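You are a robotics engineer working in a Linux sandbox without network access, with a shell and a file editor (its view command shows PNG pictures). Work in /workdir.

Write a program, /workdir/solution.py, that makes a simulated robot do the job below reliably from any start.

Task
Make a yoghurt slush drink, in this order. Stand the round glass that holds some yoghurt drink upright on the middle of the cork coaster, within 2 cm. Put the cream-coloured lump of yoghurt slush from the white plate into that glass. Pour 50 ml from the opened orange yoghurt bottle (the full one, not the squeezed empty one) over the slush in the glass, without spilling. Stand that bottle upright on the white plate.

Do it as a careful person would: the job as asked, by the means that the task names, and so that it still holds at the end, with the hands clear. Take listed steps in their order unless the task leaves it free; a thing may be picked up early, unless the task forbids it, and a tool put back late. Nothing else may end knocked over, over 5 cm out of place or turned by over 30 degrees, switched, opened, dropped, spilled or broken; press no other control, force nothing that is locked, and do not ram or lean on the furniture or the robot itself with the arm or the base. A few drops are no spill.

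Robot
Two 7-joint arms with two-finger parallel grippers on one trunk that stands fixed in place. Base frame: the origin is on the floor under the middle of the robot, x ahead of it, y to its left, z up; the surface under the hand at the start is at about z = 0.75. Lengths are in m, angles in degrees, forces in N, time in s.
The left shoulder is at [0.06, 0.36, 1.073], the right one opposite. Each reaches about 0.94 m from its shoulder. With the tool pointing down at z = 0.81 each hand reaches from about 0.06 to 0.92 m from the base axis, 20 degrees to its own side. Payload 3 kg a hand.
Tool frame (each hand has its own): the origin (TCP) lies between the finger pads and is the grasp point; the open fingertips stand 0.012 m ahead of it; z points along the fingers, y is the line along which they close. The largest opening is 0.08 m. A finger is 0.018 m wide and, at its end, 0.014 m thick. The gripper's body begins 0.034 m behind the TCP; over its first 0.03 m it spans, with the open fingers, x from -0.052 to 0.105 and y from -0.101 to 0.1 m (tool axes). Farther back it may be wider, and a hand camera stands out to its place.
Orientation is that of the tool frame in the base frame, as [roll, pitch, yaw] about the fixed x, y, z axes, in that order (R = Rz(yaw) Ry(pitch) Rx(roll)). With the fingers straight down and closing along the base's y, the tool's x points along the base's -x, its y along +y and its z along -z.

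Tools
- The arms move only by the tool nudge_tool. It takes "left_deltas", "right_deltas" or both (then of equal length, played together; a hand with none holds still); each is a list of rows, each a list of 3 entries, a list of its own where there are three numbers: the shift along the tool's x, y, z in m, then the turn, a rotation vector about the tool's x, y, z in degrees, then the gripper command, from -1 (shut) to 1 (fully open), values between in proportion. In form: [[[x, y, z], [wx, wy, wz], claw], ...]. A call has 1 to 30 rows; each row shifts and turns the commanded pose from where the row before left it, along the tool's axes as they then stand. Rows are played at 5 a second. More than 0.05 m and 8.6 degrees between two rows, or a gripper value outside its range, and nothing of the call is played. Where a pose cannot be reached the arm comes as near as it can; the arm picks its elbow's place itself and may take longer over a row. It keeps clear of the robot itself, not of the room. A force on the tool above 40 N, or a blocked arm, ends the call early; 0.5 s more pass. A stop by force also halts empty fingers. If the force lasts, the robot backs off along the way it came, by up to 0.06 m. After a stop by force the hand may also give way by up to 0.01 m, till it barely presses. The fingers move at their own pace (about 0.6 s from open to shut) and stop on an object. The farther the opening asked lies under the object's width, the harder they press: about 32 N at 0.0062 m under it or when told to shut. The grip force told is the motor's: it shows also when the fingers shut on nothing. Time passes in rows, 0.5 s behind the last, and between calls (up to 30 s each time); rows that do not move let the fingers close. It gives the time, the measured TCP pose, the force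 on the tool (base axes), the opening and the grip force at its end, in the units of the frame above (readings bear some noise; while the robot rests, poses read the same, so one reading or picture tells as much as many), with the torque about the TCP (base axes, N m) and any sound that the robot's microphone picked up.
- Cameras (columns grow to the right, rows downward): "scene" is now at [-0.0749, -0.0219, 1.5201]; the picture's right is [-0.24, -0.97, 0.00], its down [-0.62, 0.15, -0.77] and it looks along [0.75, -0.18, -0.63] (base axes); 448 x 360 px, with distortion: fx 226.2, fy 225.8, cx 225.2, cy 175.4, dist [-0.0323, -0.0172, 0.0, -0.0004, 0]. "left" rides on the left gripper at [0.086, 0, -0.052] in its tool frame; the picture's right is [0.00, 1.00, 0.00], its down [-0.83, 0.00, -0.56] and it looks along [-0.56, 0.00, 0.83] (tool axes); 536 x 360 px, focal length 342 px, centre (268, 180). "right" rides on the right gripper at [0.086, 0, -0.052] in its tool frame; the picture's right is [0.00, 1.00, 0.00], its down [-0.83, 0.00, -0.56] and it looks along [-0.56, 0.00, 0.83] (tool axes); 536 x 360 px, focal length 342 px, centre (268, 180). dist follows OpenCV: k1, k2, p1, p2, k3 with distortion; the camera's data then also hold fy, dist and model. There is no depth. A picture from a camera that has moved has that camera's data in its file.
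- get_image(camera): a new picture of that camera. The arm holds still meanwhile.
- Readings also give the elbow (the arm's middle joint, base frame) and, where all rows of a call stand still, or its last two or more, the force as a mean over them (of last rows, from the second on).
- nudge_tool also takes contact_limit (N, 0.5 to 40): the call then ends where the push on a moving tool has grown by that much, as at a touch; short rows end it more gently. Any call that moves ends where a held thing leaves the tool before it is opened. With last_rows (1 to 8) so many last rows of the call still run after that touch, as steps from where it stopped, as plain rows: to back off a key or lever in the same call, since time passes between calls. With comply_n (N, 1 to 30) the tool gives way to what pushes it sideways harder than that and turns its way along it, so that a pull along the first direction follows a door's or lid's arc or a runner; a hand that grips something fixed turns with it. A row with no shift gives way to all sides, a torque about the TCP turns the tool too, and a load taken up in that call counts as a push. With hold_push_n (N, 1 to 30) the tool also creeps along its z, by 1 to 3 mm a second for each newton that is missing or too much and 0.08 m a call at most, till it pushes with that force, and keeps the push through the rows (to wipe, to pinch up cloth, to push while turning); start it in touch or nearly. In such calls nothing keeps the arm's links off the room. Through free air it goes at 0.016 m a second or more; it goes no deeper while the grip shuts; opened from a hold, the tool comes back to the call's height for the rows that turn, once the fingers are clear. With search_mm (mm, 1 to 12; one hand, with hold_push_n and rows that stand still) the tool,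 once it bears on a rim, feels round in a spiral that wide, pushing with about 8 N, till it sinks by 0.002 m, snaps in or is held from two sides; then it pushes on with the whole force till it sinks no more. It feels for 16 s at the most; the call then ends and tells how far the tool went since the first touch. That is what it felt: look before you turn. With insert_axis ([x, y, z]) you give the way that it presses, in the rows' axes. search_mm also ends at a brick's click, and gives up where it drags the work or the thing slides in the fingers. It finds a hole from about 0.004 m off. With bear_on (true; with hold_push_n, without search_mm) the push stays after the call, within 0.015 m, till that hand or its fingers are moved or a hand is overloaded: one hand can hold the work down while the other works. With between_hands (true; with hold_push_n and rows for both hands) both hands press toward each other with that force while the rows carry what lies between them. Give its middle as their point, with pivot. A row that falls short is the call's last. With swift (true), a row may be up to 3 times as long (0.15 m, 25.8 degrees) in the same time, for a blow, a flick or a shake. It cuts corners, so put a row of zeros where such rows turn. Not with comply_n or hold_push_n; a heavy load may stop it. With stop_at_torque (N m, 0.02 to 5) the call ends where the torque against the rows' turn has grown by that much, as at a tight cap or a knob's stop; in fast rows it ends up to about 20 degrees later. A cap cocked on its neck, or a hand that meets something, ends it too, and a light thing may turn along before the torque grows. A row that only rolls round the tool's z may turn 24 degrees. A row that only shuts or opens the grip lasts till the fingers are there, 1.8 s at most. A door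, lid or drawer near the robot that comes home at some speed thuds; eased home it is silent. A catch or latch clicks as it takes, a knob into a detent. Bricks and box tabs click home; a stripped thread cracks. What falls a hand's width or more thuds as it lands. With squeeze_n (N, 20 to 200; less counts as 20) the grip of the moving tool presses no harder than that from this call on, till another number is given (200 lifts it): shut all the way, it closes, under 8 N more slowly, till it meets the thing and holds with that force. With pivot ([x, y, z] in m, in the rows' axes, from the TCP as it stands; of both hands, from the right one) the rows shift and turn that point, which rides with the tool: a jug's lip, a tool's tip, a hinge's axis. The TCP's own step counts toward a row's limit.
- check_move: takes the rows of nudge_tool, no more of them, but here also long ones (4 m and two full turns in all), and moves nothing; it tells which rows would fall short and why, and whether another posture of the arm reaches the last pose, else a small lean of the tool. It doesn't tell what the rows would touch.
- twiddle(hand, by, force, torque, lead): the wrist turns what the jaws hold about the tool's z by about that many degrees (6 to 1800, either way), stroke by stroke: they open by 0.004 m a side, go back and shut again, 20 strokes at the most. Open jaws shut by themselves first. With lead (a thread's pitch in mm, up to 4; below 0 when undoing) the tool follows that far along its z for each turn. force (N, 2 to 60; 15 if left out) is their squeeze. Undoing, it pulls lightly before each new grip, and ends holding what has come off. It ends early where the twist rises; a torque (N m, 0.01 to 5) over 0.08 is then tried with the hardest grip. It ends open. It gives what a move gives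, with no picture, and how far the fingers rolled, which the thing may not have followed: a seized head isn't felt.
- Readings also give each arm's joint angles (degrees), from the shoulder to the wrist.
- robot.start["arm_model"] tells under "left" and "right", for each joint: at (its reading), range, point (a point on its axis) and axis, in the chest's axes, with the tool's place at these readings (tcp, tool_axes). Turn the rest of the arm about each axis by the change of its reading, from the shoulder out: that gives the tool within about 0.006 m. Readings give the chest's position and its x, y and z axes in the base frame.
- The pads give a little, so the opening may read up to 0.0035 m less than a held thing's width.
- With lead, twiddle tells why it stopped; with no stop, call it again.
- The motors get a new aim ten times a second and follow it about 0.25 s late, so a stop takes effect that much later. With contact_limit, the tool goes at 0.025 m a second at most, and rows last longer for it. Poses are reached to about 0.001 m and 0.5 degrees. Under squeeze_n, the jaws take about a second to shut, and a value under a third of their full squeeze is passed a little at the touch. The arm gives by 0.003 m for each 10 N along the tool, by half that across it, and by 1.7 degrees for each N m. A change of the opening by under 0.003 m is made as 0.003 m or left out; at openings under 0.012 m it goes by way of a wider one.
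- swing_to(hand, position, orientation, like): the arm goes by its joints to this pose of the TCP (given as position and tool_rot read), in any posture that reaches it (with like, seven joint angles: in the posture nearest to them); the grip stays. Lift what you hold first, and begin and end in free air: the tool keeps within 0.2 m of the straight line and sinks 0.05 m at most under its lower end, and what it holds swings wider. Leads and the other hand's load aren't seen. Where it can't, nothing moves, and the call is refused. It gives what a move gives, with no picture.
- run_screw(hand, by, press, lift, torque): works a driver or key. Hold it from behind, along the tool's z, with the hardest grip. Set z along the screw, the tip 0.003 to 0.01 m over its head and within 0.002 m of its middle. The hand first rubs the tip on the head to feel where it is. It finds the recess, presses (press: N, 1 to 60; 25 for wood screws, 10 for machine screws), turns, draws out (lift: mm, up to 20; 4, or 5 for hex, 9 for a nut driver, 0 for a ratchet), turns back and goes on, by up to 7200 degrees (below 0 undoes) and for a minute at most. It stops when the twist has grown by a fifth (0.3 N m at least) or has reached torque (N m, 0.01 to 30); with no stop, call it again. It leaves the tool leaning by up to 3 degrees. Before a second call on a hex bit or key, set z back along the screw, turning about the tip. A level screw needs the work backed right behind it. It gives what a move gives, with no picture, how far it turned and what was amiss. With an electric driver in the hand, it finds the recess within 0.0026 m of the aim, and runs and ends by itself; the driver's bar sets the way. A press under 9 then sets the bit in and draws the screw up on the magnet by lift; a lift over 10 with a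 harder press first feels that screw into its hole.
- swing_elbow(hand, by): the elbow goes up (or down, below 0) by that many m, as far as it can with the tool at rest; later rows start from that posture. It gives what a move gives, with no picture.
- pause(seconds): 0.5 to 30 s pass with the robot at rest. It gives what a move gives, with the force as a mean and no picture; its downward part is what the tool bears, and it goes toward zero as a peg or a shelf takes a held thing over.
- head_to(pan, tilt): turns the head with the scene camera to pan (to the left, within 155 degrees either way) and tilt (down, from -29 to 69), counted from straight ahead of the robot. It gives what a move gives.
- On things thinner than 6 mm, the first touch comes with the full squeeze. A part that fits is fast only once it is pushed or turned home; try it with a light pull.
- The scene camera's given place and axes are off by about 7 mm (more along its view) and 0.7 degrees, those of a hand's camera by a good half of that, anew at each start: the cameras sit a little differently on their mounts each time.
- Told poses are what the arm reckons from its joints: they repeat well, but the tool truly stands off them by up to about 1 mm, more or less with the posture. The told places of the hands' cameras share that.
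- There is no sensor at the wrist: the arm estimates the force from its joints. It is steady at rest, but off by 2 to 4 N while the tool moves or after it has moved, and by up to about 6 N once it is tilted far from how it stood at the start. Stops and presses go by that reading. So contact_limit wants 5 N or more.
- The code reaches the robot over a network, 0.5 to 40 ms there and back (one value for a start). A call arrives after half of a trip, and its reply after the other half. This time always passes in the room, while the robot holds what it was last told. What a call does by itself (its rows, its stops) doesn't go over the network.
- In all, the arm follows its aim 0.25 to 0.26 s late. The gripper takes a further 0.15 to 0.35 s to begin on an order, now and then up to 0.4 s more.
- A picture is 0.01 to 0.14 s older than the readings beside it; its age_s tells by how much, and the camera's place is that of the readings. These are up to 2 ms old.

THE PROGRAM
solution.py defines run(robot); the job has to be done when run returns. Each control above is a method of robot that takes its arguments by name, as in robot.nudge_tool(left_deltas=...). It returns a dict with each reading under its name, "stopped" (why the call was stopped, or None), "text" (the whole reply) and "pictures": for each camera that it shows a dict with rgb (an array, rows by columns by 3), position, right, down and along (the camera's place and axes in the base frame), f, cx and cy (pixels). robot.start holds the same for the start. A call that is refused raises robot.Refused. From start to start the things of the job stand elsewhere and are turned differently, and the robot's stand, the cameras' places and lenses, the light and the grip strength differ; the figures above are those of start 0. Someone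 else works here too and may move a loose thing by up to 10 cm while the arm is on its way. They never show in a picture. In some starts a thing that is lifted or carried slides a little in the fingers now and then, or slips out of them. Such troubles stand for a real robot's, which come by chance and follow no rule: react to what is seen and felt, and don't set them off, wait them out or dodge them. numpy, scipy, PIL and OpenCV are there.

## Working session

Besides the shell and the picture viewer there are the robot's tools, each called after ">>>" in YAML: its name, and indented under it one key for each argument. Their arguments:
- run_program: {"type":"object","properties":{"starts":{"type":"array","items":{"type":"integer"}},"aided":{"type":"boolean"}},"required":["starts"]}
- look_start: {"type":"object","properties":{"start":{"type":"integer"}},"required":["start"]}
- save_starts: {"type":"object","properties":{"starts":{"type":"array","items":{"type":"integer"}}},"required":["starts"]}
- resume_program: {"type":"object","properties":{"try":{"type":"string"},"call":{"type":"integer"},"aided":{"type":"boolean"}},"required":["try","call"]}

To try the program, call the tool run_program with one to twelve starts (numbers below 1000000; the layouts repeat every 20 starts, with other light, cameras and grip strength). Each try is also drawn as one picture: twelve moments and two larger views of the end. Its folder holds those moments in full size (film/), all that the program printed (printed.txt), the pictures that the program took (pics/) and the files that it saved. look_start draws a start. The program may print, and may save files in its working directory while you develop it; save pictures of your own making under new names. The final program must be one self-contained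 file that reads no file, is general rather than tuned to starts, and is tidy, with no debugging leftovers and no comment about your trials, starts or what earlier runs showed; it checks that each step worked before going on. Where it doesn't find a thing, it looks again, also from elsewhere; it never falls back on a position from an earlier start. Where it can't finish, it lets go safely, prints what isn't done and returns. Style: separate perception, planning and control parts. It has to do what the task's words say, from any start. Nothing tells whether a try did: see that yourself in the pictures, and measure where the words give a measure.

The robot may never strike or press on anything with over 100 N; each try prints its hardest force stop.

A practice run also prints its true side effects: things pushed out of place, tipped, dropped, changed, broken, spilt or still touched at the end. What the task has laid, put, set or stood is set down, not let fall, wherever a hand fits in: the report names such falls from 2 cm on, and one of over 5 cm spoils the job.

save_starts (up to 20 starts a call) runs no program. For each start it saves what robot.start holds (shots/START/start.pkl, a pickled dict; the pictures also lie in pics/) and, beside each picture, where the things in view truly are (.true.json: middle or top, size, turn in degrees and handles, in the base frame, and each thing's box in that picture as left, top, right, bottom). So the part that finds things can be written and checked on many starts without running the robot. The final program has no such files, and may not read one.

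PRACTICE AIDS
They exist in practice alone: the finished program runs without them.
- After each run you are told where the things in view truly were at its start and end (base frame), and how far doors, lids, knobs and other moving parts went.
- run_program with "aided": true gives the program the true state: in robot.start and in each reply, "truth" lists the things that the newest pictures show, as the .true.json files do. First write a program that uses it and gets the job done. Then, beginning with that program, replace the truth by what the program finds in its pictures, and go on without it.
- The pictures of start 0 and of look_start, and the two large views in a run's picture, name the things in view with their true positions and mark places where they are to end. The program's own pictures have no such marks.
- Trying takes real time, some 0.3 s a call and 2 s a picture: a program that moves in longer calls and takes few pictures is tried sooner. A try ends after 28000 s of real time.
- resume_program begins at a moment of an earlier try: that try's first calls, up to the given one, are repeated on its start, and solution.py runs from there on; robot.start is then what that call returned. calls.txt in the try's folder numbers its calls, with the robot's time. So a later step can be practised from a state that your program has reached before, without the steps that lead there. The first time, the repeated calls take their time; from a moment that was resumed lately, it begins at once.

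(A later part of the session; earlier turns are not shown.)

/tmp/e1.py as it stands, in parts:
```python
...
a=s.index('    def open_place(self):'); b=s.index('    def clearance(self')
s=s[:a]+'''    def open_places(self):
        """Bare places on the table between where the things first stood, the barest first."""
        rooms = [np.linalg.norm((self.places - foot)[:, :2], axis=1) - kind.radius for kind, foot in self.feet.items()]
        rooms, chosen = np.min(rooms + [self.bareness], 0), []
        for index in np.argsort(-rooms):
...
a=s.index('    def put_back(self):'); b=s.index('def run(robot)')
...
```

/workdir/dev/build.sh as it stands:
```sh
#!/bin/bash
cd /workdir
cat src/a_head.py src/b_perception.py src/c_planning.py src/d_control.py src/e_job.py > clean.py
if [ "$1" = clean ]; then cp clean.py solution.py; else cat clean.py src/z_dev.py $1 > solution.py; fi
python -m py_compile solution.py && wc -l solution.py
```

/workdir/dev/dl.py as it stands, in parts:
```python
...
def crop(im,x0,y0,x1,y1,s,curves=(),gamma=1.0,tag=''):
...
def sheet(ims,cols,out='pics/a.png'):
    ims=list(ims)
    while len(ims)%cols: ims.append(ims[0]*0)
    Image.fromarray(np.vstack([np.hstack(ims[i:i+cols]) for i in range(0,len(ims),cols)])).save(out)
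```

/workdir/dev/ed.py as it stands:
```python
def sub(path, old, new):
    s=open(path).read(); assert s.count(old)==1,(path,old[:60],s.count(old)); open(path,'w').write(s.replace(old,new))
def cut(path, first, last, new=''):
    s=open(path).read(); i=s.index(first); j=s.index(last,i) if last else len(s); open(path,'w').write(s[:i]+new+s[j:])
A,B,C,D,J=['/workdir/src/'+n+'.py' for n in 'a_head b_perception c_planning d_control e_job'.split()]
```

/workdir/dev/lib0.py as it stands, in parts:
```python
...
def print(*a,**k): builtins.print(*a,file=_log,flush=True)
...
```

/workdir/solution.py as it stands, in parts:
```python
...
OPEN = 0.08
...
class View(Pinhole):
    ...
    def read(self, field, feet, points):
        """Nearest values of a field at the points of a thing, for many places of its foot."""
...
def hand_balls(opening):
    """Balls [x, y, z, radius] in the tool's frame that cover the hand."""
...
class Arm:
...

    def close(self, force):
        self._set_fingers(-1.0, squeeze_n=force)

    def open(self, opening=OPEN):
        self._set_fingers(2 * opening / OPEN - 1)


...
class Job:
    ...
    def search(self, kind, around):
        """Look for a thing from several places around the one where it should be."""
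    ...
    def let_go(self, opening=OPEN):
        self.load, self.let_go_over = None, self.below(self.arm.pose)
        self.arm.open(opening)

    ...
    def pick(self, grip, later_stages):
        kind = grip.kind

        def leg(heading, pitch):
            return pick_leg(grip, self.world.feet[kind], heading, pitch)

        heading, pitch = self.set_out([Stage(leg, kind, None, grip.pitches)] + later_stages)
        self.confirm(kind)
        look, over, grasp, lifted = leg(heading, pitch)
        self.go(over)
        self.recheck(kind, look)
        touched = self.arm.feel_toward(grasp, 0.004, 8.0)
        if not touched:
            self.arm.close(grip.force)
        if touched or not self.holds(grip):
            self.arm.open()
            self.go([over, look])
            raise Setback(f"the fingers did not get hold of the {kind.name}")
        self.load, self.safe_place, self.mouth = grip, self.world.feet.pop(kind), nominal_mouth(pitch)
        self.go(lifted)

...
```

```bash
cd /workdir && awk '/p16 spot/{f=1} /p30 spot/{f=0} f' runs/046_start314/log.txt | grep -v '  plans' | sed 's/ q \[[^]]*\]//' | cut -c1-165; echo; grep -h -B1 'left the tool' runs/0*/log.txt | grep -v '^--' | sed 's/ q \[[^]]*\]//' | cut -c1-110
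```

```text
  p16 spot glass 0.015 (1.0, array([ 0.851, -0.06 ,  0.75 ]), array([-1.1, -1.5]))
    t68.7 r n5 [0.8408, -0.0666, 0.874] w 0.08 F [-0.1, 0.6, 2.0] 
  p17 spot glass 0.012 (1.0, array([ 0.851, -0.06 ,  0.75 ]), array([-0.8, -0.7]))
    t71.7 r n12 [0.85, -0.0598, 0.8276] w 0.08 F [-1.0, 1.1, 1.5] 
    t73.4 r n3 [0.8501, -0.0599, 0.8278] w 0.0722 F [-0.8, 1.1, 1.6] 
    t75.9 r n5 [0.8516, -0.0605, 0.8674] w 0.0722 F [0.0, 0.3, -2.0] 
PLAN right (1.27, [[60.0, 75.0]], 'z', array([0.868, 0.899, 0.899])) 06:39:43
    t78.6 r n28 [0.7505, -0.0123, 0.8752] w 0.0433 F [-0.2, 1.0, 0.6] stopped in row 9 (right hand): the held thing left the tool; the commanded pose is now the meas
    t82.5 r n3 [0.7504, -0.0124, 0.8751] w 0.0798 F [-0.5, 1.3, 0.3] 
    t84.7 r n3 [0.7504, -0.0126, 0.9198] w 0.0798 F [-0.3, 1.9, 0.4] 
    t85.8 r n3 [0.7502, -0.0121, 0.9201] w 0.0798 F [-0.5, 1.9, 0.9] 
PLAN right (0.07, [[15.0, 75.0]], 'z', array([0.92 , 1.101, 1.101])) 06:40:20
    t88.8 r n7 [0.7591, -0.0108, 1.1009] w 0.0798 F [0.4, 0.7, -0.4] 
  p18 spot glass 0.13 (1.0, array([ 0.799, -0.041,  0.75 ]), array([-1.5, -1.9]))
PLAN right (0.06, [[30.0, 75.0]], 'z', array([1.101, 1.101, 1.101])) 06:40:26
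    t90.4 r n5 [0.7566, 0.0821, 1.0999] w 0.0798 F [-0.1, 0.5, -0.6] 
  p19 spot glass 0.13 (0.91, array([ 0.799, -0.041,  0.75 ]), array([-0.8, -2.4]))
PLAN right (0.63, [[15.0, 75.0], [45.0, 75.0]], 'z', array([1.101, 1.003, 1.003])) 06:40:35
    t92.9 r n6 [0.7846, -0.0461, 1.0033] w 0.0798 F [0.2, 1.8, -0.6] 
  p20 spot glass 0.015 (1.0, array([ 0.799, -0.04 ,  0.75 ]), array([-1.4, -1.2]))
    t94.5 r n5 [0.7872, -0.0433, 0.8738] w 0.0798 F [-0.4, 2.0, 0.6] 
  p21 spot glass 0.012 (1.0, array([ 0.798, -0.039,  0.75 ]), array([-1.5, -0. ]))
    t97.5 r n12 [0.7986, -0.0404, 0.8272] w 0.0798 F [0.2, 1.3, 0.2] 
    t99.0 r n3 [0.7985, -0.0406, 0.8272] w 0.0722 F [0.5, 2.5, -1.3] 
    t101.5 r n5 [0.7994, -0.0399, 0.8681] w 0.0722 F [0.0, 1.8, -2.2] 
PLAN right (0.19, [[60.0, 75.0]], 'z', array([0.868, 0.899, 0.899])) 06:41:02
    t103.7 r n25 [0.7351, -0.0087, 0.8734] w 0.0411 F [0.4, 2.2, -0.6] stopped in row 7 (right hand): the held thing left the tool; the commanded pose is now the mea
    t107.7 r n3 [0.7351, -0.0084, 0.8737] w 0.08 F [0.4, 2.2, -0.6] 
    t109.8 r n3 [0.7353, -0.0096, 0.92] w 0.08 F [-0.1, 1.3, 0.6] 
    t110.9 r n3 [0.7352, -0.0093, 0.9197] w 0.08 F [-0.1, 1.6, 0.6] 
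PLAN right (0.04, [[15.0, 75.0]], 'z', array([0.92 , 1.101, 1.101])) 06:41:42
    t113.9 r n7 [0.7428, -0.0068, 1.0999] w 0.08 F [-0.4, 1.7, 0.2] 
  p22 spot glass 0.13 (1.0, array([ 0.772, -0.033,  0.75 ]), array([-1.1, -1.7]))
PLAN right (0.05, [[30.0, 75.0]], 'z', array([1.101, 1.101, 1.101])) 06:41:48
    t115.7 r n5 [0.7418, 0.0849, 1.1004] w 0.08 F [0.7, 1.1, 0.1] 
  p23 spot glass 0.13 (0.89, array([ 0.772, -0.033,  0.75 ]), array([-0.6, -1.9]))
PLAN right (0.32, [[-105.0, 95.0], [-75.0, 95.0]], 'z', array([1.101, 1.001, 1.001])) 06:42:02
    t123.9 r n27 [0.7632, -0.0639, 1.0008] w 0.08 F [0.2, 1.6, -0.1] 
  p24 spot glass 0.015 (1.0, array([ 0.771, -0.03 ,  0.75 ]), array([-2.3,  0.6]))
    t125.5 r n5 [0.7696, -0.0334, 0.8746] w 0.08 F [1.1, 1.1, 0.2] 
  p25 spot glass 0.012 (0.88, array([ 0.772, -0.03 ,  0.75 ]), array([-1.3,  1. ]))
    t128.5 r n12 [0.7709, -0.0315, 0.8276] w 0.08 F [-0.2, 1.2, 0.9] 
    t130.0 r n3 [0.7712, -0.0309, 0.8289] w 0.0714 F [0.0, -0.8, 2.7] 
    t132.5 r n5 [0.7712, -0.0301, 0.8674] w 0.0714 F [-0.2, 0.2, -1.7] 
PLAN right (0.14, [[-75.0, 95.0]], 'z', array([0.868, 0.899, 0.899])) 06:42:40
    t137.7 r n23 [0.4099, 0.1529, 0.8989] w 0.0692 F [0.4, 0.7, -0.9] 
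  p26 spot coaster 0.015 (1.0, array([0.411, 0.153, 0.75 ]), array([-2. , -1.4]))
    t139.1 r n4 [0.4114, 0.1517, 0.8741] w 0.0692 F [0.4, 1.8, -1.3] 
  p27 spot coaster 0.012 (1.0, array([0.411, 0.153, 0.75 ]), array([-1.6, -1.3]))
    t143.4 r n27 [0.4113, 0.1529, 0.8438] w 0.0692 F [-0.3, 2.3, -0.8] stopped in row 19 (right hand): the force on the tool changed by as much as was asked; the com
    t144.5 r n11 [0.4108, 0.1528, 0.8435] w 0.0692 F [-0.6, 1.7, -0.2] stopped in row 3 (right hand): the force on the tool changed by as much as was asked; the comm
    t146.0 r n3 [0.4108, 0.1528, 0.8436] w 0.08 F [-0.4, 1.9, 0.7] 
    t148.2 r n3 [0.4118, 0.1481, 0.8893] w 0.08 F [0.5, 1.1, 0.6] 
    t149.7 r n5 [0.4191, 0.1224, 1.0073] w 0.08 F [-0.4, 1.3, -0.4] 
  p28 spot glass 0.015 (1.0, array([0.409, 0.153, 0.756]), array([-2., -1.]))
  p29 spot coaster 0.015 (1.0, array([0.41 , 0.153, 0.75 ]), array([-2.8, -1.2]))
PLAN right (0.25, [[-105.0, 90.0], [-45.0, 90.0]], 'z', array([1.007, 0.958, 0.958])) 06:43:18
    t154.4 r n11 [0.4799, -0.1551, 0.9589] w 0.08 F [0.9, 1.2, -0.3] 

PLAN right (1.03, [[270.0, 95.0]], 'z', array([0.868, 0.894, 0.894])) 21:20:57
    t75.8 r n16 [0.6662, -0.0339, 0.8813] w 0.0032 F [-0.4, -0.6, -1.9] stopped in row 9 (right hand): the hel
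    t166.0 l n3 [0.6947, 0.3993, 0.8294] w 0.043 F [2.0, 0.7, -1.9] 
    t168.6 l n5 [0.6943, 0.3987, 0.8678] w 0.0372 F [0.9, 3.7, -2.8] stopped in row 5 (left hand): the held th
    t105.2 l n6 [0.601, -0.1805, 0.8935] w 0.0424 F [0.7, -1.0, -0.1] 
    t108.2 l n15 [0.6001, -0.1819, 0.8717] w 0.0312 F [-0.1, -1.3, 0.2] stopped in row 14 (left hand): the hel
    t83.5 l n3 [0.6612, 0.3584, 0.8286] w 0.0424 F [1.4, -1.7, -3.6] 
    t86.1 l n5 [0.6607, 0.3573, 0.8683] w 0.0272 F [1.0, -4.6, -3.5] stopped in row 5 (left hand): the held th
setback the left arm did not get through a move (stopped in row 5 (left hand): the held thing left the tool; t
    t162.2 r n3 [0.4618, -0.1697, 0.798] w 0.0799 F [1.4, -1.8, 1.7] 
    t164.4 r n3 [0.4661, -0.1679, 0.8103] w 0.0 F [1.2, -0.5, 2.2] stopped in row 3 (right hand): the held thi
    t178.4 r n3 [0.4628, -0.1719, 0.7977] w 0.0799 F [1.0, -1.8, 2.4] 
    t180.7 r n3 [0.4672, -0.1709, 0.8103] w 0.0 F [2.2, -1.0, 1.8] stopped in row 3 (right hand): the held thi
shut0_0.038 0.0562 [-0.1, -1.8, 2.4] ([0.455, -0.178, 0.777], 36.0, 0)
    t198.7 r n3 [0.4571, -0.1805, 0.8039] w 0.0461 F [0.1, -1.0, 1.3] stopped in row 3 (right hand): the held 
the right arm did not get through a move (stopped in row 3 (right hand): the held thing left the tool; the com
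shut-60_0.038 0.0558 [-0.3, -0.4, 3.2] ([0.425, -0.209, 0.778], 36.0, 2)
    t210.1 r n3 [0.4243, -0.2089, 0.8034] w 0.0295 F [-1.2, -0.1, 1.0] stopped in row 3 (right hand): the held
the right arm did not get through a move (stopped in row 3 (right hand): the held thing left the tool; the com
lift0_0.034 0.0 [1.5, -0.8, 1.1] ([0.426, -0.21, 0.777], 41.0, 0)
    t225.8 r n3 [0.4318, -0.2021, 0.8103] w 0.0 F [0.6, -1.5, 0.3] stopped in row 1 (right hand): the held thi
the right arm did not get through a move (stopped in row 1 (right hand): the held thing left the tool; the com
    t111.3 l n3 [0.4399, -0.1781, 0.7825] w 0.0568 F [-0.9, -1.3, 0.1] 
    t113.7 l n5 [0.4391, -0.1782, 0.8216] w 0.051 F [-1.4, 0.8, -1.1] stopped in row 5 (left hand): the held t
    t646.6 r n3 [0.5849, -0.0467, 0.8279] w 0.0431 F [-1.5, -1.0, 1.6] 
    t649.3 r n5 [0.5845, -0.0467, 0.8676] w 0.0374 F [-0.2, -1.2, 0.4] stopped in row 5 (right hand): the held
    t72.8 r n3 [0.8021, -0.0079, 0.8289] w 0.0715 F [1.6, -0.3, 0.2] 
    t75.9 r n5 [0.8023, -0.0084, 0.8687] w 0.0389 F [1.1, -1.0, -2.0] stopped in row 5 (right hand): the held 
    t98.4 r n3 [0.804, -0.0084, 0.8285] w 0.0715 F [0.9, -0.8, 1.4] 
    t101.0 r n5 [0.8036, -0.0084, 0.867] w 0.056 F [1.5, -2.1, -1.8] stopped in row 5 (right hand): the held t
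    t162.2 r n3 [0.7443, 0.1178, 0.8285] w 0.0426 F [1.5, -0.5, -0.7] 
    t165.0 r n5 [0.7429, 0.1184, 0.8684] w 0.025 F [1.9, -1.4, -0.6] stopped in row 5 (right hand): the held t
    t77.0 r n3 [0.8018, -0.0583, 0.8293] w 0.0721 F [-0.5, 0.4, 1.2] 
    t79.3 r n5 [0.8014, -0.0568, 0.8682] w 0.0524 F [-1.5, -0.7, -0.1] stopped in row 5 (right hand): the held
PLAN right (1.27, [[60.0, 75.0]], 'z', array([0.868, 0.899, 0.899])) 06:39:43
    t78.6 r n28 [0.7505, -0.0123, 0.8752] w 0.0433 F [-0.2, 1.0, 0.6] stopped in row 9 (right hand): the held 
PLAN right (0.19, [[60.0, 75.0]], 'z', array([0.868, 0.899, 0.899])) 06:41:02
    t103.7 r n25 [0.7351, -0.0087, 0.8734] w 0.0411 F [0.4, 2.2, -0.6] stopped in row 7 (right hand): the held
    t109.5 r n3 [0.4421, -0.0812, 0.7819] w 0.057 F [1.1, -1.4, 0.9] 
    t111.9 r n5 [0.443, -0.0806, 0.8219] w 0.0526 F [-0.6, -0.6, -2.6] stopped in row 5 (right hand): the held
```

```bash
cd /workdir && dev/build.sh clean && awk 'length>120{print FILENAME": "FNR": "length}' solution.py; python -m pyflakes solution.py 2>&1 | head; python - <<'EOF'
import ast,re,collections
s=open('/workdir/solution.py').read(); t=ast.parse(s)
names=set()
for n in ast.walk(t):
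    if isinstance(n,(ast.FunctionDef,ast.ClassDef)): names.add(n.name)
    if isinstance(n,ast.Name) and isinstance(n.ctx,ast.Store): names.add(n.id)
    if isinstance(n,ast.Attribute) and isinstance(n.ctx,ast.Store): names.add(n.attr)
    if isinstance(n,ast.alias): names.add(n.asname or n.name)
    if isinstance(n,ast.arg): names.add(n.arg)
loads=collections.Counter([n.id for n in ast.walk(t) if isinstance(n,ast.Name) and isinstance(n.ctx,ast.Load)]+[n.attr for n in ast.walk(t) if isinstance(n,ast.Attribute) and isinstance(n.ctx,ast.Load)])
print('never read:',sorted(n for n in names if not loads[n]))
for f in ast.walk(t):
    if isinstance(f,ast.FunctionDef):
        st={n.id for n in ast.walk(f) if isinstance(n,ast.Name) and isinstance(n.ctx,ast.Store)}|{a.arg for a in f.args.args}
        ld={n.id for n in ast.walk(f) if isinstance(n,ast.Name) and isinstance(n.ctx,ast.Load)}
        u=st-ld-{'_','self'}
        if u: print(f.name,u)
print([l for l in s.split('\n') if re.search(r'open\(|pickle|truth|import os|#',l) and '====' not in l and 'arm.open' not in l])
print([l.strip() for l in s.split('\n') if 'print(' in l])
EOF
sed -n 1,12p solution.py; grep -n 'hand_balls\|def raised\|^\n\n\n' solution.py; python - <<'EOF'
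import re
s=open('/workdir/solution.py').read()
print(len(re.findall(r'\n{4,}',s)), [m.start() for m in re.finditer(r'[^\n]\n{1,2}# ====.*\n# [A-Z]',s)])
EOF
```

```text
1477 solution.py
python3.13: No module named pyflakes
never read: ['_', 'run']
['# The things', '# Perception', '# Planning', '# Control', '    def open(self, opening=OPEN):', '# The job', '    # ---- the order of the work', '    # ---- looking', '    # ---- getting there', '    # ---- taking and putting down', '    # ---- pouring', '    # ---- ending']
['print(f"Trying again: {setback}.")', 'print(f"Taking another grip: {no_way}.")', 'print("The level in the bottle did not show; the amount is reckoned from the tilt.")', 'print(f"Breaking off the pour: {setback}.")', 'print(f"Stopped: {trouble}.")', 'print("Not done: " + "; ".join(undone) + "." if undone else f"Done; {job.poured:.0f} ml were poured.")']
"""Make a yoghurt slush drink with a two-armed robot.

The glass goes onto the coaster, the slush into the glass, 50 ml of yoghurt drink
over the slush and the bottle onto the plate. The file has five parts: the things,
perception, planning, control and the job itself.

Lengths are in metres and angles in degrees. A pose is [x, y, z, heading, pitch]: the
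fingers point along the heading, pitched below the horizontal, with the hand camera on
their upper side (pitch 90 is straight down). The fingers always close horizontally.
"""
import itertools
from dataclasses import dataclass
639:def hand_balls(opening):
660:def raised(pose, by):
806:        balls = hand_balls(OPEN)
0 [24717]grep: warning: stray \ before n
grep: warning: stray \ before n
grep: warning: stray \ before n
```

```bash
cd /workdir && cat > /tmp/e4.py <<'EOF'
import sys,re; sys.path.insert(0,'dev')
from ed import *
sub(C,'''def hand_balls(opening):
    """Balls [x, y, z, radius] in the tool's frame that cover the hand."""
    fingers = [(0, side * (opening / 2 + y), z, radius)''','''def hand_balls():
    """Balls [x, y, z, radius] in the tool's frame that cover the open hand."""
    fingers = [(0, side * (OPEN / 2 + y), z, radius)''')
sub(C,'hand_balls(OPEN)','hand_balls()')
sub(D,'def close(self','def close_fingers(self'); sub(D,'def open(self','def open_fingers(self')
s=open(J).read().replace('self.arm.open(','self.arm.open_fingers(').replace('self.arm.close(','self.arm.close_fingers('); open(J,'w').write(s)
for p in (A,B,C,D):
    s=open(p).read().rstrip('\n')+'\n\n\n'; open(p,'w').write(s)
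s=open(J).read().rstrip('\n')+'\n'; open(J,'w').write(s)
EOF
python /tmp/e4.py && dev/build.sh clean && awk 'length>120{print FILENAME": "FNR": "length}' solution.py; grep -c 'open(' solution.py; (cd /workdir && timeout 500 python dev/sim.py n 0 4); md5sum solution.py
```

```text
1478 solution.py
0
0 0 010_start0  t163 cpu12 miss0  ('ope', 'l', 1.4, [-315, 38]) 
1 1 017_start4  t168 cpu11 miss1  ('ope', 'r', 1.9, [45, 30]) 
2 2 018_start62  t163 cpu18 miss0  ('ope', 'r', 1.5, [330, 38]) 
3 3 020_start36  t155 cpu12 miss0  ('gla', 'r', 1.5, [210, 103]) 
309225372321cb685140df29ded64741  solution.py
```

>>> run_program:
  starts: [400,401,403,405,407,409,413,414,416,418]

```text
start 400: the program ran to its end; ended at 223 s after 132 calls; force stops 0; side effects: none; picture: runs/047_start400/film.png
truly, at the start (base frame, m): round glass middle [0.852, -0.159, 0.796], turned -90.0 degrees; coaster middle [0.58, 0.002, 0.753], turned 48.0 degrees; lump of yoghurt slush middle [0.49, -0.23, 0.777], turned -90.0 degrees; opened yoghurt bottle middle [0.754, 0.256, 0.799], turned -10.0 degrees; side plate middle [0.49, -0.23, 0.76], turned -90.0 degrees; lid middle [0.735, 0.45, 0.981], turned -78.0 degrees; syrup pump middle [0.918, 0.195, 0.959], slid to -0.0 (shut 0.0, open 0.013); green ice cream ball middle [0.631, -0.388, 0.779], turned -50.0 degrees; blue ice cream ball middle [0.613, -0.42, 0.779], turned -10.0 degrees; green ice cream ball middle [0.668, -0.388, 0.779], turned -90.0 degrees; blue ice cream ball middle [0.63, -0.408, 0.767], turned 110.0 degrees; green ice cream ball middle [0.65, -0.395, 0.767], turned 70.0 degrees; small bowl middle [0.65, -0.42, 0.773], turned -90.0 degrees; blue ice cream ball middle [0.687, -0.421,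 0.779], turned -130.0 degrees; mug middle [0.57, 0.245, 0.797], turned 110.0 degrees; green ice cream ball middle [0.628, -0.433, 0.767], turned 150.0 degrees
truly, at the end (base frame, m): round glass middle [0.581, -0.001, 0.802], turned -60.0 degrees; coaster middle [0.581, 0.001, 0.753], turned 48.0 degrees; lump of yoghurt slush middle [0.586, -0.007, 0.793], turned -60.0 degrees; opened yoghurt bottle middle [0.492, -0.23, 0.805], turned -85.0 degrees; side plate middle [0.49, -0.23, 0.76], turned -90.0 degrees; paper straw middle [0.545, 0.48, 0.858], turned 145.0 degrees; paper straw middle [0.592, 0.482, 0.858], turned 48.0 degrees; paper straw middle [0.572, 0.431, 0.858], turned -84.0 degrees; paper straw middle [0.598, 0.471, 0.858], turned 15.0 degrees; paper straw middle [0.6, 0.457, 0.858], turned -14.0 degrees; paper straw middle [0.597, 0.449, 0.858], turned -26.0 degrees; lid middle [0.735, 0.45, 0.981], turned -78.0 degrees; pint glass middle [0.569, 0.461, 0.825], turned -90.0 degrees
truly, parts that move: syrup pump slides from 0 (shut) to 13 (open) mm: -0 at the start, -0 to -0 on the way, -0 at the end; cold key of the frother slides from 0 (shut) to 2 (open) mm: -0 at the start, -0 to -0 on the way, -0 at the end; hot key of the frother slides from 0 (shut) to 2 (open) mm: -0 at the start, -0 to -0 on the way, -0 at the end
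Done; 52 ml were poured.

start 401: the program ran to its end; ended at 221 s after 131 calls; force stops 0; side effects: none; picture: runs/047_start401/film.png
truly, at the start (base frame, m): round glass middle [0.852, -0.109, 0.796], turned -90.0 degrees; coaster middle [0.35, 0.136, 0.753], turned -92.0 degrees; lump of yoghurt slush middle [0.49, -0.18, 0.777], turned -90.0 degrees; opened yoghurt bottle middle [0.784, 0.063, 0.799], turned -109.0 degrees; side plate middle [0.49, -0.18, 0.76], turned -90.0 degrees; syrup pump middle [0.918, 0.245, 0.959], slid to -0.0 (shut 0.0, open 0.013); mug middle [0.57, 0.295, 0.797], turned 110.0 degrees; crumpled foil lid middle [0.751, 0.132, 0.753], turned -38.0 degrees; foil lid of the white yoghurt bottle middle [0.879, 0.01, 0.846]; tall glass middle [0.59, 0.4, 0.825], turned -90.0 degrees; green ice cream ball middle [0.631, -0.338, 0.779], turned -50.0 degrees; blue ice cream ball middle [0.613, -0.37, 0.779], turned -10.0 degrees; white yoghurt bottle middle [0.876, 0.009, 0.799], turned 110.0 degrees; vanilla syrup bottle middle [0.935, 0.245, 0.838], turned -90.0 degrees; green ice cream ball middle [0.668, -0.338, 0.779], turned -90.0 degrees; blue ice cream ball middle [0.63, -0.358, 0.767], turned 110.0 degrees
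truly, at the end (base frame, m): round glass middle [0.348, 0.137, 0.802], turned -15.0 degrees; coaster middle [0.35, 0.136, 0.753], turned -92.0 degrees; lump of yoghurt slush middle [0.342, 0.137, 0.793], turned 8.0 degrees; opened yoghurt bottle middle [0.492, -0.18, 0.805], turned 175.0 degrees; side plate middle [0.49, -0.18, 0.76], turned -90.0 degrees; paper straw middle [0.592, 0.532, 0.858], turned 48.0 degrees; paper straw middle [0.598, 0.521, 0.858], turned 15.0 degrees; pint glass middle [0.57, 0.511, 0.825], turned -90.0 degrees
truly, parts that move: syrup pump slides from 0 (shut) to 13 (open) mm: -0 at the start, -0 to -0 on the way, -0 at the end; cold key of the frother slides from 0 (shut) to 2 (open) mm: -0 at the start, -0 to -0 on the way, -0 at the end
Done; 51 ml were poured.

start 403: the program ran to its end; ended at 269 s after 171 calls; force stops 0; side effects: none; picture: runs/047_start403/film.png
truly, at the start (base frame, m): round glass middle [0.852, -0.109, 0.796], turned -90.0 degrees; coaster middle [0.746, 0.036, 0.753], turned 170.0 degrees; lump of yoghurt slush middle [0.49, -0.18, 0.777], turned -90.0 degrees; opened yoghurt bottle middle [0.514, 0.131, 0.799], turned 5.0 degrees; side plate middle [0.49, -0.18, 0.76], turned -90.0 degrees; mug middle [0.57, 0.295, 0.797], turned 110.0 degrees; lid middle [0.735, 0.5, 0.981], turned -78.0 degrees; green ice cream ball middle [0.631, -0.338, 0.779], turned -50.0 degrees; blue ice cream ball middle [0.613, -0.37, 0.779], turned -10.0 degrees; tall glass middle [0.59, 0.4, 0.825], turned -90.0 degrees; green ice cream ball middle [0.668, -0.338, 0.779], turned -90.0 degrees; paper straw middle [0.572, 0.481, 0.858], turned -84.0 degrees; blue ice cream ball middle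 [0.63, -0.358, 0.767], turned 110.0 degrees; paper straw middle [0.585, 0.485, 0.858], turned -50.0 degrees; small bowl middle [0.65, -0.37, 0.773], turned -90.0 degrees; green ice cream ball middle [0.628, -0.383, 0.767], turned 150.0 degrees
truly, at the end (base frame, m): round glass middle [0.749, 0.031, 0.802], turned -74.0 degrees; coaster middle [0.746, 0.036, 0.753], turned 170.0 degrees; lump of yoghurt slush middle [0.747, 0.025, 0.792], turned -142.0 degrees; opened yoghurt bottle middle [0.49, -0.183, 0.805], turned -116.0 degrees; side plate middle [0.49, -0.18, 0.76], turned -90.0 degrees; window handle middle [0.246, -0.849, 1.287], turned to 0.0 degrees (shut 0.0, open 90.0); paper straw middle [0.545, 0.53, 0.858], turned 145.0 degrees; paper straw middle [0.572, 0.481, 0.858], turned -84.0 degrees; paper straw middle [0.592, 0.532, 0.858], turned 48.0 degrees; paper straw middle [0.598, 0.521, 0.858], turned 15.0 degrees; paper straw middle [0.6, 0.507, 0.858], turned -14.0 degrees; lid middle [0.735, 0.5, 0.981], turned -78.0 degrees; pint glass middle [0.569, 0.511, 0.825], turned -90.0 degrees
truly, parts that move: syrup pump slides from 0 (shut) to 13 (open) mm: -0 at the start, -0 to -0 on the way, -0 at the end; cold key of the frother slides from 0 (shut) to 2 (open) mm: -0 at the start, -0 to -0 on the way, -0 at the end; window handle turns from 0 (shut) to 90 (open) degrees: 0 at the start, 0 to 0 on the way, 0 at the end
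Trying again: the right arm did not get through a move (stopped in row 4 (right hand): the held thing left the tool; the commanded pose is now the measured one).
Done; 46 ml were poured.

start 405: the program ran to its end; ended at 204 s after 129 calls; force stops 0; side effects: none; picture: runs/047_start405/film.png
truly, at the start (base frame, m): round glass middle [0.802, -0.059, 0.796], turned -90.0 degrees; coaster middle [0.658, -0.002, 0.753], turned 41.0 degrees; lump of yoghurt slush middle [0.44, -0.13, 0.777], turned -90.0 degrees; opened yoghurt bottle middle [0.703, 0.109, 0.799], turned -171.0 degrees; side plate middle [0.44, -0.13, 0.76], turned -90.0 degrees; syrup pump middle [0.868, 0.295, 0.959], slid to -0.0 (shut 0.0, open 0.013); lid middle [0.685, 0.55, 0.981], turned -78.0 degrees; blue ice cream ball middle [0.563, -0.32, 0.779], turned -10.0 degrees; green ice cream ball middle [0.581, -0.288, 0.779], turned -50.0 degrees; green ice cream ball middle [0.618, -0.288, 0.779], turned -90.0 degrees; green ice cream ball middle [0.618, -0.352, 0.779], turned -170.0 degrees; blue ice cream ball middle [0.637, -0.321, 0.779], turned -130.0 degrees; mug middle [0.52, 0.345, 0.797], turned 110.0 degrees; small bowl middle [0.6, -0.32, 0.773], turned -90.0 degrees; blue ice cream ball middle [0.58, -0.308, 0.767], turned 110.0 degrees; green ice cream ball middle [0.578, -0.333, 0.767], turned 150.0 degrees
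truly, at the end (base frame, m): round glass middle [0.659, -0.005, 0.802], turned -75.0 degrees; coaster middle [0.658, -0.002, 0.753], turned 41.0 degrees; opened yoghurt bottle middle [0.44, -0.131, 0.805], turned 145.0 degrees; side plate middle [0.44, -0.13, 0.76], turned -90.0 degrees; paper straw middle [0.542, 0.582, 0.858], turned 48.0 degrees; paper straw middle [0.548, 0.571, 0.858], turned 15.0 degrees; lid middle [0.685, 0.55, 0.981], turned -78.0 degrees; paper straw middle [0.55, 0.557, 0.858], turned -14.0 degrees; pint glass middle [0.519, 0.561, 0.825], turned -90.0 degrees; tall glass middle [0.54, 0.45, 0.825], turned -90.0 degrees
truly, parts that move: syrup pump slides from 0 (shut) to 13 (open) mm: -0 at the start, -0 to -0 on the way, -0 at the end; cold key of the frother slides from 0 (shut) to 2 (open) mm: -0 at the start, -0 to -0 on the way, -0 at the end
Done; 52 ml were poured.

start 407: the program ran to its end; ended at 242 s after 146 calls; force stops 0; side effects: none; picture: runs/047_start407/film.png
truly, at the start (base frame, m): round glass middle [0.802, -0.009, 0.796], turned -90.0 degrees; coaster middle [0.556, 0.094, 0.753], turned -130.0 degrees; lump of yoghurt slush middle [0.44, -0.08, 0.777], turned -90.0 degrees; opened yoghurt bottle middle [0.744, 0.119, 0.799], turned -90.0 degrees; side plate middle [0.44, -0.08, 0.76], turned -90.0 degrees; green ice cream ball middle [0.581, -0.238, 0.779], turned -50.0 degrees; mug middle [0.52, 0.395, 0.797], turned 110.0 degrees; blue ice cream ball middle [0.563, -0.27, 0.779], turned -10.0 degrees; green ice cream ball middle [0.618, -0.238, 0.779], turned -90.0 degrees; blue ice cream ball middle [0.637, -0.271, 0.779], turned -130.0 degrees; green ice cream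 ball middle [0.618, -0.302, 0.779], turned -170.0 degrees; small bowl middle [0.6, -0.27, 0.773], turned -90.0 degrees; blue ice cream ball middle [0.58, -0.258, 0.767], turned 110.0 degrees; green ice cream ball middle [0.6, -0.245, 0.767], turned 70.0 degrees; green ice cream ball middle [0.578, -0.283, 0.767], turned 150.0 degrees; green ice cream ball middle [0.6, -0.27, 0.767], turned -90.0 degrees
truly, at the end (base frame, m): round glass middle [0.561, 0.089, 0.802], turned -77.0 degrees; coaster middle [0.556, 0.094, 0.753], turned -130.0 degrees; opened yoghurt bottle middle [0.44, -0.081, 0.805], turned -180.0 degrees; side plate middle [0.44, -0.08, 0.76], turned -90.0 degrees; paper straw middle [0.495, 0.63, 0.858], turned 145.0 degrees; lid middle [0.685, 0.6, 0.981], turned -78.0 degrees; paper straw middle [0.542, 0.632, 0.858], turned 48.0 degrees; paper straw middle [0.548, 0.621, 0.858], turned 15.0 degrees; pint glass middle [0.519, 0.611, 0.825], turned -90.0 degrees; tall glass middle [0.54, 0.5, 0.825], turned -90.0 degrees
truly, parts that move: syrup pump slides from 0 (shut) to 13 (open) mm: -0 at the start, -0 to -0 on the way, -0 at the end; cold key of the frother slides from 0 (shut) to 2 (open) mm: -0 at the start, -0 to -0 on the way, -0 at the end
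Done; 51 ml were poured.

start 409: the program ran to its end; ended at 242 s after 145 calls; force stops 0; side effects: none; picture: runs/047_start409/film.png
truly, at the start (base frame, m): round glass middle [0.802, -0.059, 0.796], turned -90.0 degrees; coaster middle [0.473, 0.099, 0.753], turned -56.0 degrees; lump of yoghurt slush middle [0.44, -0.13, 0.777], turned -90.0 degrees; opened yoghurt bottle middle [0.661, 0.357, 0.799], turned 57.0 degrees; side plate middle [0.44, -0.13, 0.76], turned -90.0 degrees; mug middle [0.52, 0.345, 0.797], turned 110.0 degrees; lid middle [0.685, 0.55, 0.981], turned -78.0 degrees; syrup pump middle [0.868, 0.295, 0.959], slid to -0.0 (shut 0.0, open 0.013); tall glass middle [0.54, 0.45, 0.825], turned -90.0 degrees; green ice cream ball middle [0.581, -0.288, 0.779], turned -50.0 degrees; blue ice cream ball middle [0.563, -0.32, 0.779], turned -10.0 degrees; green ice cream ball middle [0.618, -0.288, 0.779], turned -90.0 degrees; paper straw middle [0.55, 0.557, 0.858], turned -14.0 degrees; crumpled foil lid middle [0.701, 0.182, 0.753], turned -38.0 degrees; blue ice cream ball middle [0.58, -0.308, 0.767], turned 110.0 degrees; green ice cream ball middle [0.6, -0.295, 0.767], turned 70.0 degrees
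truly, at the end (base frame, m): round glass middle [0.479, 0.092, 0.802], turned -58.0 degrees; coaster middle [0.473, 0.099, 0.753], turned -56.0 degrees; lump of yoghurt slush middle [0.485, 0.095, 0.793], turned -22.0 degrees; opened yoghurt bottle middle [0.439, -0.131, 0.805], turned -153.0 degrees; side plate middle [0.44, -0.13, 0.76], turned -90.0 degrees; paper straw middle [0.495, 0.58, 0.858], turned 145.0 degrees; paper straw middle [0.542, 0.582, 0.858], turned 48.0 degrees; paper straw middle [0.548, 0.571, 0.858], turned 15.0 degrees; paper straw middle [0.55, 0.557, 0.858], turned -14.0 degrees; lid middle [0.685, 0.55, 0.981], turned -78.0 degrees; pint glass middle [0.52, 0.561, 0.825], turned -90.0 degrees; tall glass middle [0.54, 0.45, 0.825], turned -90.0 degrees
truly, parts that move: syrup pump slides from 0 (shut) to 13 (open) mm: -0 at the start, -0 to -0 on the way, -0 at the end; cold key of the frother slides from 0 (shut) to 2 (open) mm: -0 at the start, -0 to -0 on the way, -0 at the end; hot key of the frother slides from 0 (shut) to 2 (open) mm: -0 at the start, -0 to -0 on the way, -0 at the end
Done; 51 ml were poured.

start 413: the program ran to its end; ended at 221 s after 130 calls; force stops 0; side effects: none; picture: runs/047_start413/film.png
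truly, at the start (base frame, m): round glass middle [0.802, -0.109, 0.796], turned -90.0 degrees; coaster middle [0.557, 0.023, 0.753], turned 174.0 degrees; lump of yoghurt slush middle [0.44, -0.18, 0.777], turned -90.0 degrees; opened yoghurt bottle middle [0.695, 0.401, 0.799], turned -83.0 degrees; side plate middle [0.44, -0.18, 0.76], turned -90.0 degrees; lid middle [0.685, 0.5, 0.981], turned -78.0 degrees; mug middle [0.52, 0.295, 0.797], turned 110.0 degrees; green ice cream ball middle [0.581, -0.338, 0.779], turned -50.0 degrees; green ice cream ball middle [0.618, -0.338, 0.779], turned -90.0 degrees; syrup pump middle [0.868, 0.245, 0.959], slid to -0.0 (shut 0.0, open 0.013); blue ice cream ball middle [0.563, -0.37, 0.779], turned -10.0 degrees; blue ice cream ball middle [0.637, -0.371, 0.779], turned -130.0 degrees; green ice cream ball middle [0.6, -0.345, 0.767], turned 70.0 degrees; blue ice cream ball middle [0.58, -0.358, 0.767], turned 110.0 degrees; green ice cream ball middle [0.621, -0.358, 0.767], turned 30.0 degrees; small bowl middle [0.6, -0.37, 0.773], turned -90.0 degrees
truly, at the end (base frame, m): round glass middle [0.561, 0.016, 0.802], turned -73.0 degrees; coaster middle [0.557, 0.023, 0.753], turned 174.0 degrees; lump of yoghurt slush middle [0.561, 0.022, 0.793], turned -67.0 degrees; opened yoghurt bottle middle [0.441, -0.182, 0.805], turned 142.0 degrees; side plate middle [0.44, -0.18, 0.76], turned -90.0 degrees; paper straw middle [0.542, 0.532, 0.858], turned 48.0 degrees; paper straw middle [0.548, 0.521, 0.858], turned 15.0 degrees; paper straw middle [0.55, 0.507, 0.858], turned -14.0 degrees; lid middle [0.685, 0.5, 0.981], turned -78.0 degrees; pint glass middle [0.52, 0.511, 0.825], turned -90.0 degrees
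truly, parts that move: syrup pump slides from 0 (shut) to 13 (open) mm: -0 at the start, -0 to -0 on the way, -0 at the end; blender drive turns from 0 (shut) to 180 (open) degrees: -0 at the start, -0 to -0 on the way, -0 at the end; cold key of the frother slides from 0 (shut) to 2 (open) mm: -0 at the start, -0 to -0 on the way, -0 at the end; hot key of the frother slides from 0 (shut) to 2 (open) mm: -0 at the start, -0 to -0 on the way, -0 at the end
Done; 53 ml were poured.

start 414: the program ran to its end; ended at 219 s after 131 calls; force stops 0; side effects: none; picture: runs/047_start414/film.png
truly, at the start (base frame, m): round glass middle [0.852, -0.059, 0.796], turned -90.0 degrees; coaster middle [0.413, 0.154, 0.753], turned 119.0 degrees; lump of yoghurt slush middle [0.49, -0.13, 0.777], turned -90.0 degrees; opened yoghurt bottle middle [0.743, 0.312, 0.799], turned 60.0 degrees; side plate middle [0.49, -0.13, 0.76], turned -90.0 degrees; green ice cream ball middle [0.631, -0.288, 0.779], turned -50.0 degrees; green ice cream ball middle [0.668, -0.288, 0.779], turned -90.0 degrees; blue ice cream ball middle [0.613, -0.32, 0.779], turned -10.0 degrees; blue ice cream ball middle [0.687, -0.321, 0.779], turned -130.0 degrees; green ice cream ball middle [0.65, -0.295, 0.767], turned 70.0 degrees; blue ice cream ball middle [0.63, -0.308, 0.767], turned 110.0 degrees; small bowl middle [0.65, -0.32, 0.773], turned -90.0 degrees; green ice cream ball middle [0.671, -0.308, 0.767], turned 30.0 degrees; green ice cream ball middle [0.65, -0.321, 0.767], turned -90.0 degrees; green ice cream ball middle [0.668, -0.352, 0.779], turned -170.0 degrees; green ice cream ball middle [0.628, -0.333, 0.767], turned 150.0 degrees
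truly, at the end (base frame, m): round glass middle [0.417, 0.15, 0.802], turned -46.0 degrees; coaster middle [0.413, 0.153, 0.753], turned 119.0 degrees; lump of yoghurt slush middle [0.417, 0.148, 0.793], turned 14.0 degrees; opened yoghurt bottle middle [0.489, -0.131, 0.805], turned 180.0 degrees; side plate middle [0.49, -0.13, 0.76], turned -90.0 degrees; paper straw middle [0.545, 0.58, 0.858], turned 145.0 degrees; paper straw middle [0.573, 0.531, 0.858], turned -84.0 degrees; paper straw middle [0.585, 0.535, 0.858], turned -50.0 degrees; paper straw middle [0.592, 0.582, 0.858], turned 48.0 degrees; paper straw middle [0.598, 0.571, 0.858], turned 15.0 degrees; paper straw middle [0.6, 0.557, 0.858], turned -14.0 degrees; lid middle [0.735, 0.55, 0.981], turned -78.0 degrees; pint glass middle [0.57, 0.561, 0.825], turned -90.0 degrees
truly, parts that move: syrup pump slides from 0 (shut) to 13 (open) mm: -0 at the start, -0 to -0 on the way, -0 at the end; cold key of the frother slides from 0 (shut) to 2 (open) mm: -0 at the start, -0 to -0 on the way, -0 at the end; hot key of the frother slides from 0 (shut) to 2 (open) mm: -0 at the start, -0 to -0 on the way, -0 at the end
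Done; 53 ml were poured.

start 416: the program ran to its end; ended at 247 s after 147 calls; force stops 0; side effects: none; picture: runs/047_start416/film.png
truly, at the start (base frame, m): round glass middle [0.802, -0.109, 0.796], turned -90.0 degrees; coaster middle [0.633, -0.148, 0.753], turned 30.0 degrees; lump of yoghurt slush middle [0.44, -0.18, 0.777], turned -90.0 degrees; opened yoghurt bottle middle [0.674, 0.394, 0.799], turned -175.0 degrees; side plate middle [0.44, -0.18, 0.76], turned -90.0 degrees; green ice cream ball middle [0.581, -0.338, 0.779], turned -50.0 degrees; green ice cream ball middle [0.618, -0.338, 0.779], turned -90.0 degrees; blue ice cream ball middle [0.563, -0.37, 0.779], turned -10.0 degrees; mug middle [0.52, 0.295, 0.797], turned 110.0 degrees; green ice cream ball middle [0.6, -0.345, 0.767], turned 70.0 degrees; blue ice cream ball middle [0.637, -0.371, 0.779], turned -130.0 degrees; blue ice cream ball middle [0.58, -0.358, 0.767], turned 110.0 degrees; small bowl middle [0.6, -0.37, 0.773], turned -90.0 degrees; green ice cream ball middle [0.621, -0.358, 0.767], turned 30.0 degrees; green ice cream ball middle [0.6, -0.37, 0.767], turned -90.0 degrees; green ice cream ball middle [0.618, -0.402, 0.779], turned -170.0 degrees
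truly, at the end (base frame, m): round glass middle [0.635, -0.151, 0.802], turned -93.0 degrees; coaster middle [0.634, -0.148, 0.753], turned 30.0 degrees; lump of yoghurt slush middle [0.636, -0.149, 0.793], turned -114.0 degrees; opened yoghurt bottle middle [0.439, -0.179, 0.805], turned 35.0 degrees; side plate middle [0.44, -0.18, 0.76], turned -90.0 degrees; paper straw middle [0.495, 0.53, 0.858], turned 145.0 degrees; paper straw middle [0.523, 0.481, 0.858], turned -84.0 degrees; paper straw middle [0.542, 0.532, 0.858], turned 48.0 degrees; paper straw middle [0.548, 0.521, 0.858], turned 15.0 degrees; paper straw middle [0.55, 0.507, 0.858], turned -14.0 degrees; lid middle [0.685, 0.5, 0.981], turned -78.0 degrees; pint glass middle [0.52, 0.511, 0.825], turned -90.0 degrees
truly, parts that move: syrup pump slides from 0 (shut) to 13 (open) mm: -0 at the start, -0 to -0 on the way, -0 at the end; cold key of the frother slides from 0 (shut) to 2 (open) mm: -0 at the start, -0 to -0 on the way, -0 at the end; hot key of the frother slides from 0 (shut) to 2 (open) mm: -0 at the start, -0 to -0 on the way, -0 at the end
Done; 51 ml were poured.

start 418: the program ran to its end; ended at 234 s after 135 calls; force stops 0; side effects: none; picture: runs/047_start418/film.png
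truly, at the start (base frame, m): round glass middle [0.802, -0.009, 0.796], turned -90.0 degrees; coaster middle [0.296, 0.117, 0.753], turned 84.0 degrees; lump of yoghurt slush middle [0.44, -0.08, 0.777], turned -90.0 degrees; opened yoghurt bottle middle [0.519, 0.135, 0.799], turned -91.0 degrees; side plate middle [0.44, -0.08, 0.76], turned -90.0 degrees; mug middle [0.52, 0.395, 0.797], turned 110.0 degrees; crumpled foil lid middle [0.701, 0.232, 0.753], turned -38.0 degrees; green ice cream ball middle [0.581, -0.238, 0.779], turned -50.0 degrees; green ice cream ball middle [0.618, -0.238, 0.779], turned -90.0 degrees; tall glass middle [0.54, 0.5, 0.825], turned -90.0 degrees; blue ice cream ball middle [0.563, -0.27, 0.779], turned -10.0 degrees; blue ice cream ball middle [0.637, -0.271, 0.779], turned -130.0 degrees; green ice cream ball middle [0.6, -0.245, 0.767], turned 70.0 degrees; small bowl middle [0.6, -0.27, 0.773], turned -90.0 degrees; blue ice cream ball middle [0.58, -0.258, 0.767], turned 110.0 degrees; green ice cream ball middle [0.618, -0.302, 0.779], turned -170.0 degrees
truly, at the end (base frame, m): round glass middle [0.295, 0.117, 0.802], turned 105.0 degrees; coaster middle [0.296, 0.117, 0.753], turned 84.0 degrees; opened yoghurt bottle middle [0.439, -0.082, 0.805], turned 105.0 degrees; side plate middle [0.44, -0.08, 0.76], turned -90.0 degrees; lid middle [0.685, 0.6, 0.981], turned -78.0 degrees; paper straw middle [0.542, 0.632, 0.858], turned 48.0 degrees; paper straw middle [0.548, 0.621, 0.858], turned 15.0 degrees; pint glass middle [0.519, 0.611, 0.825], turned -90.0 degrees; tall glass middle [0.54, 0.5, 0.825], turned -90.0 degrees
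truly, parts that move: syrup pump slides from 0 (shut) to 13 (open) mm: -0 at the start, -0 to -0 on the way, -0 at the end
Done; 51 ml were poured.
```

```bash
cd /workdir && ls runs/047_start403/pics | tail -24 | tr '\n' ' '; ls runs/047_start403/film; python - <<'EOF'
import sys,json; sys.path.insert(0,'dev')
from dl import *
ims=[]
for run in sorted(glob.glob('runs/047_start*')):
    f=sorted(glob.glob(run+'/pics/*.png'))[-1]
    im=np.array(Image.open(f).convert('RGB'))
    ims.append(crop(im,138,20,398,300,1,tag=run[-3:]))
sheet(ims,5)
EOF
```

```text
152_right.json 152_right.png 156_right.json 156_right.png 157_right.json 157_right.png 164_right.json 164_right.png 168_right.json 168_right.png 170_right.json 170_right.png 177_right.json 177_right.png 178_right.json 178_right.png 182_right.json 182_right.png 184_right.json 184_right.png 199_right.json 199_right.png 201_right.json 201_right.png 00_0s.png
01_18s.png
02_34s.png
03_59s.png
04_76s.png
05_94s.png
06_120s.png
07_148s.png
08_172s.png
09_203s.png
10_242s.png
11_269s.png
```

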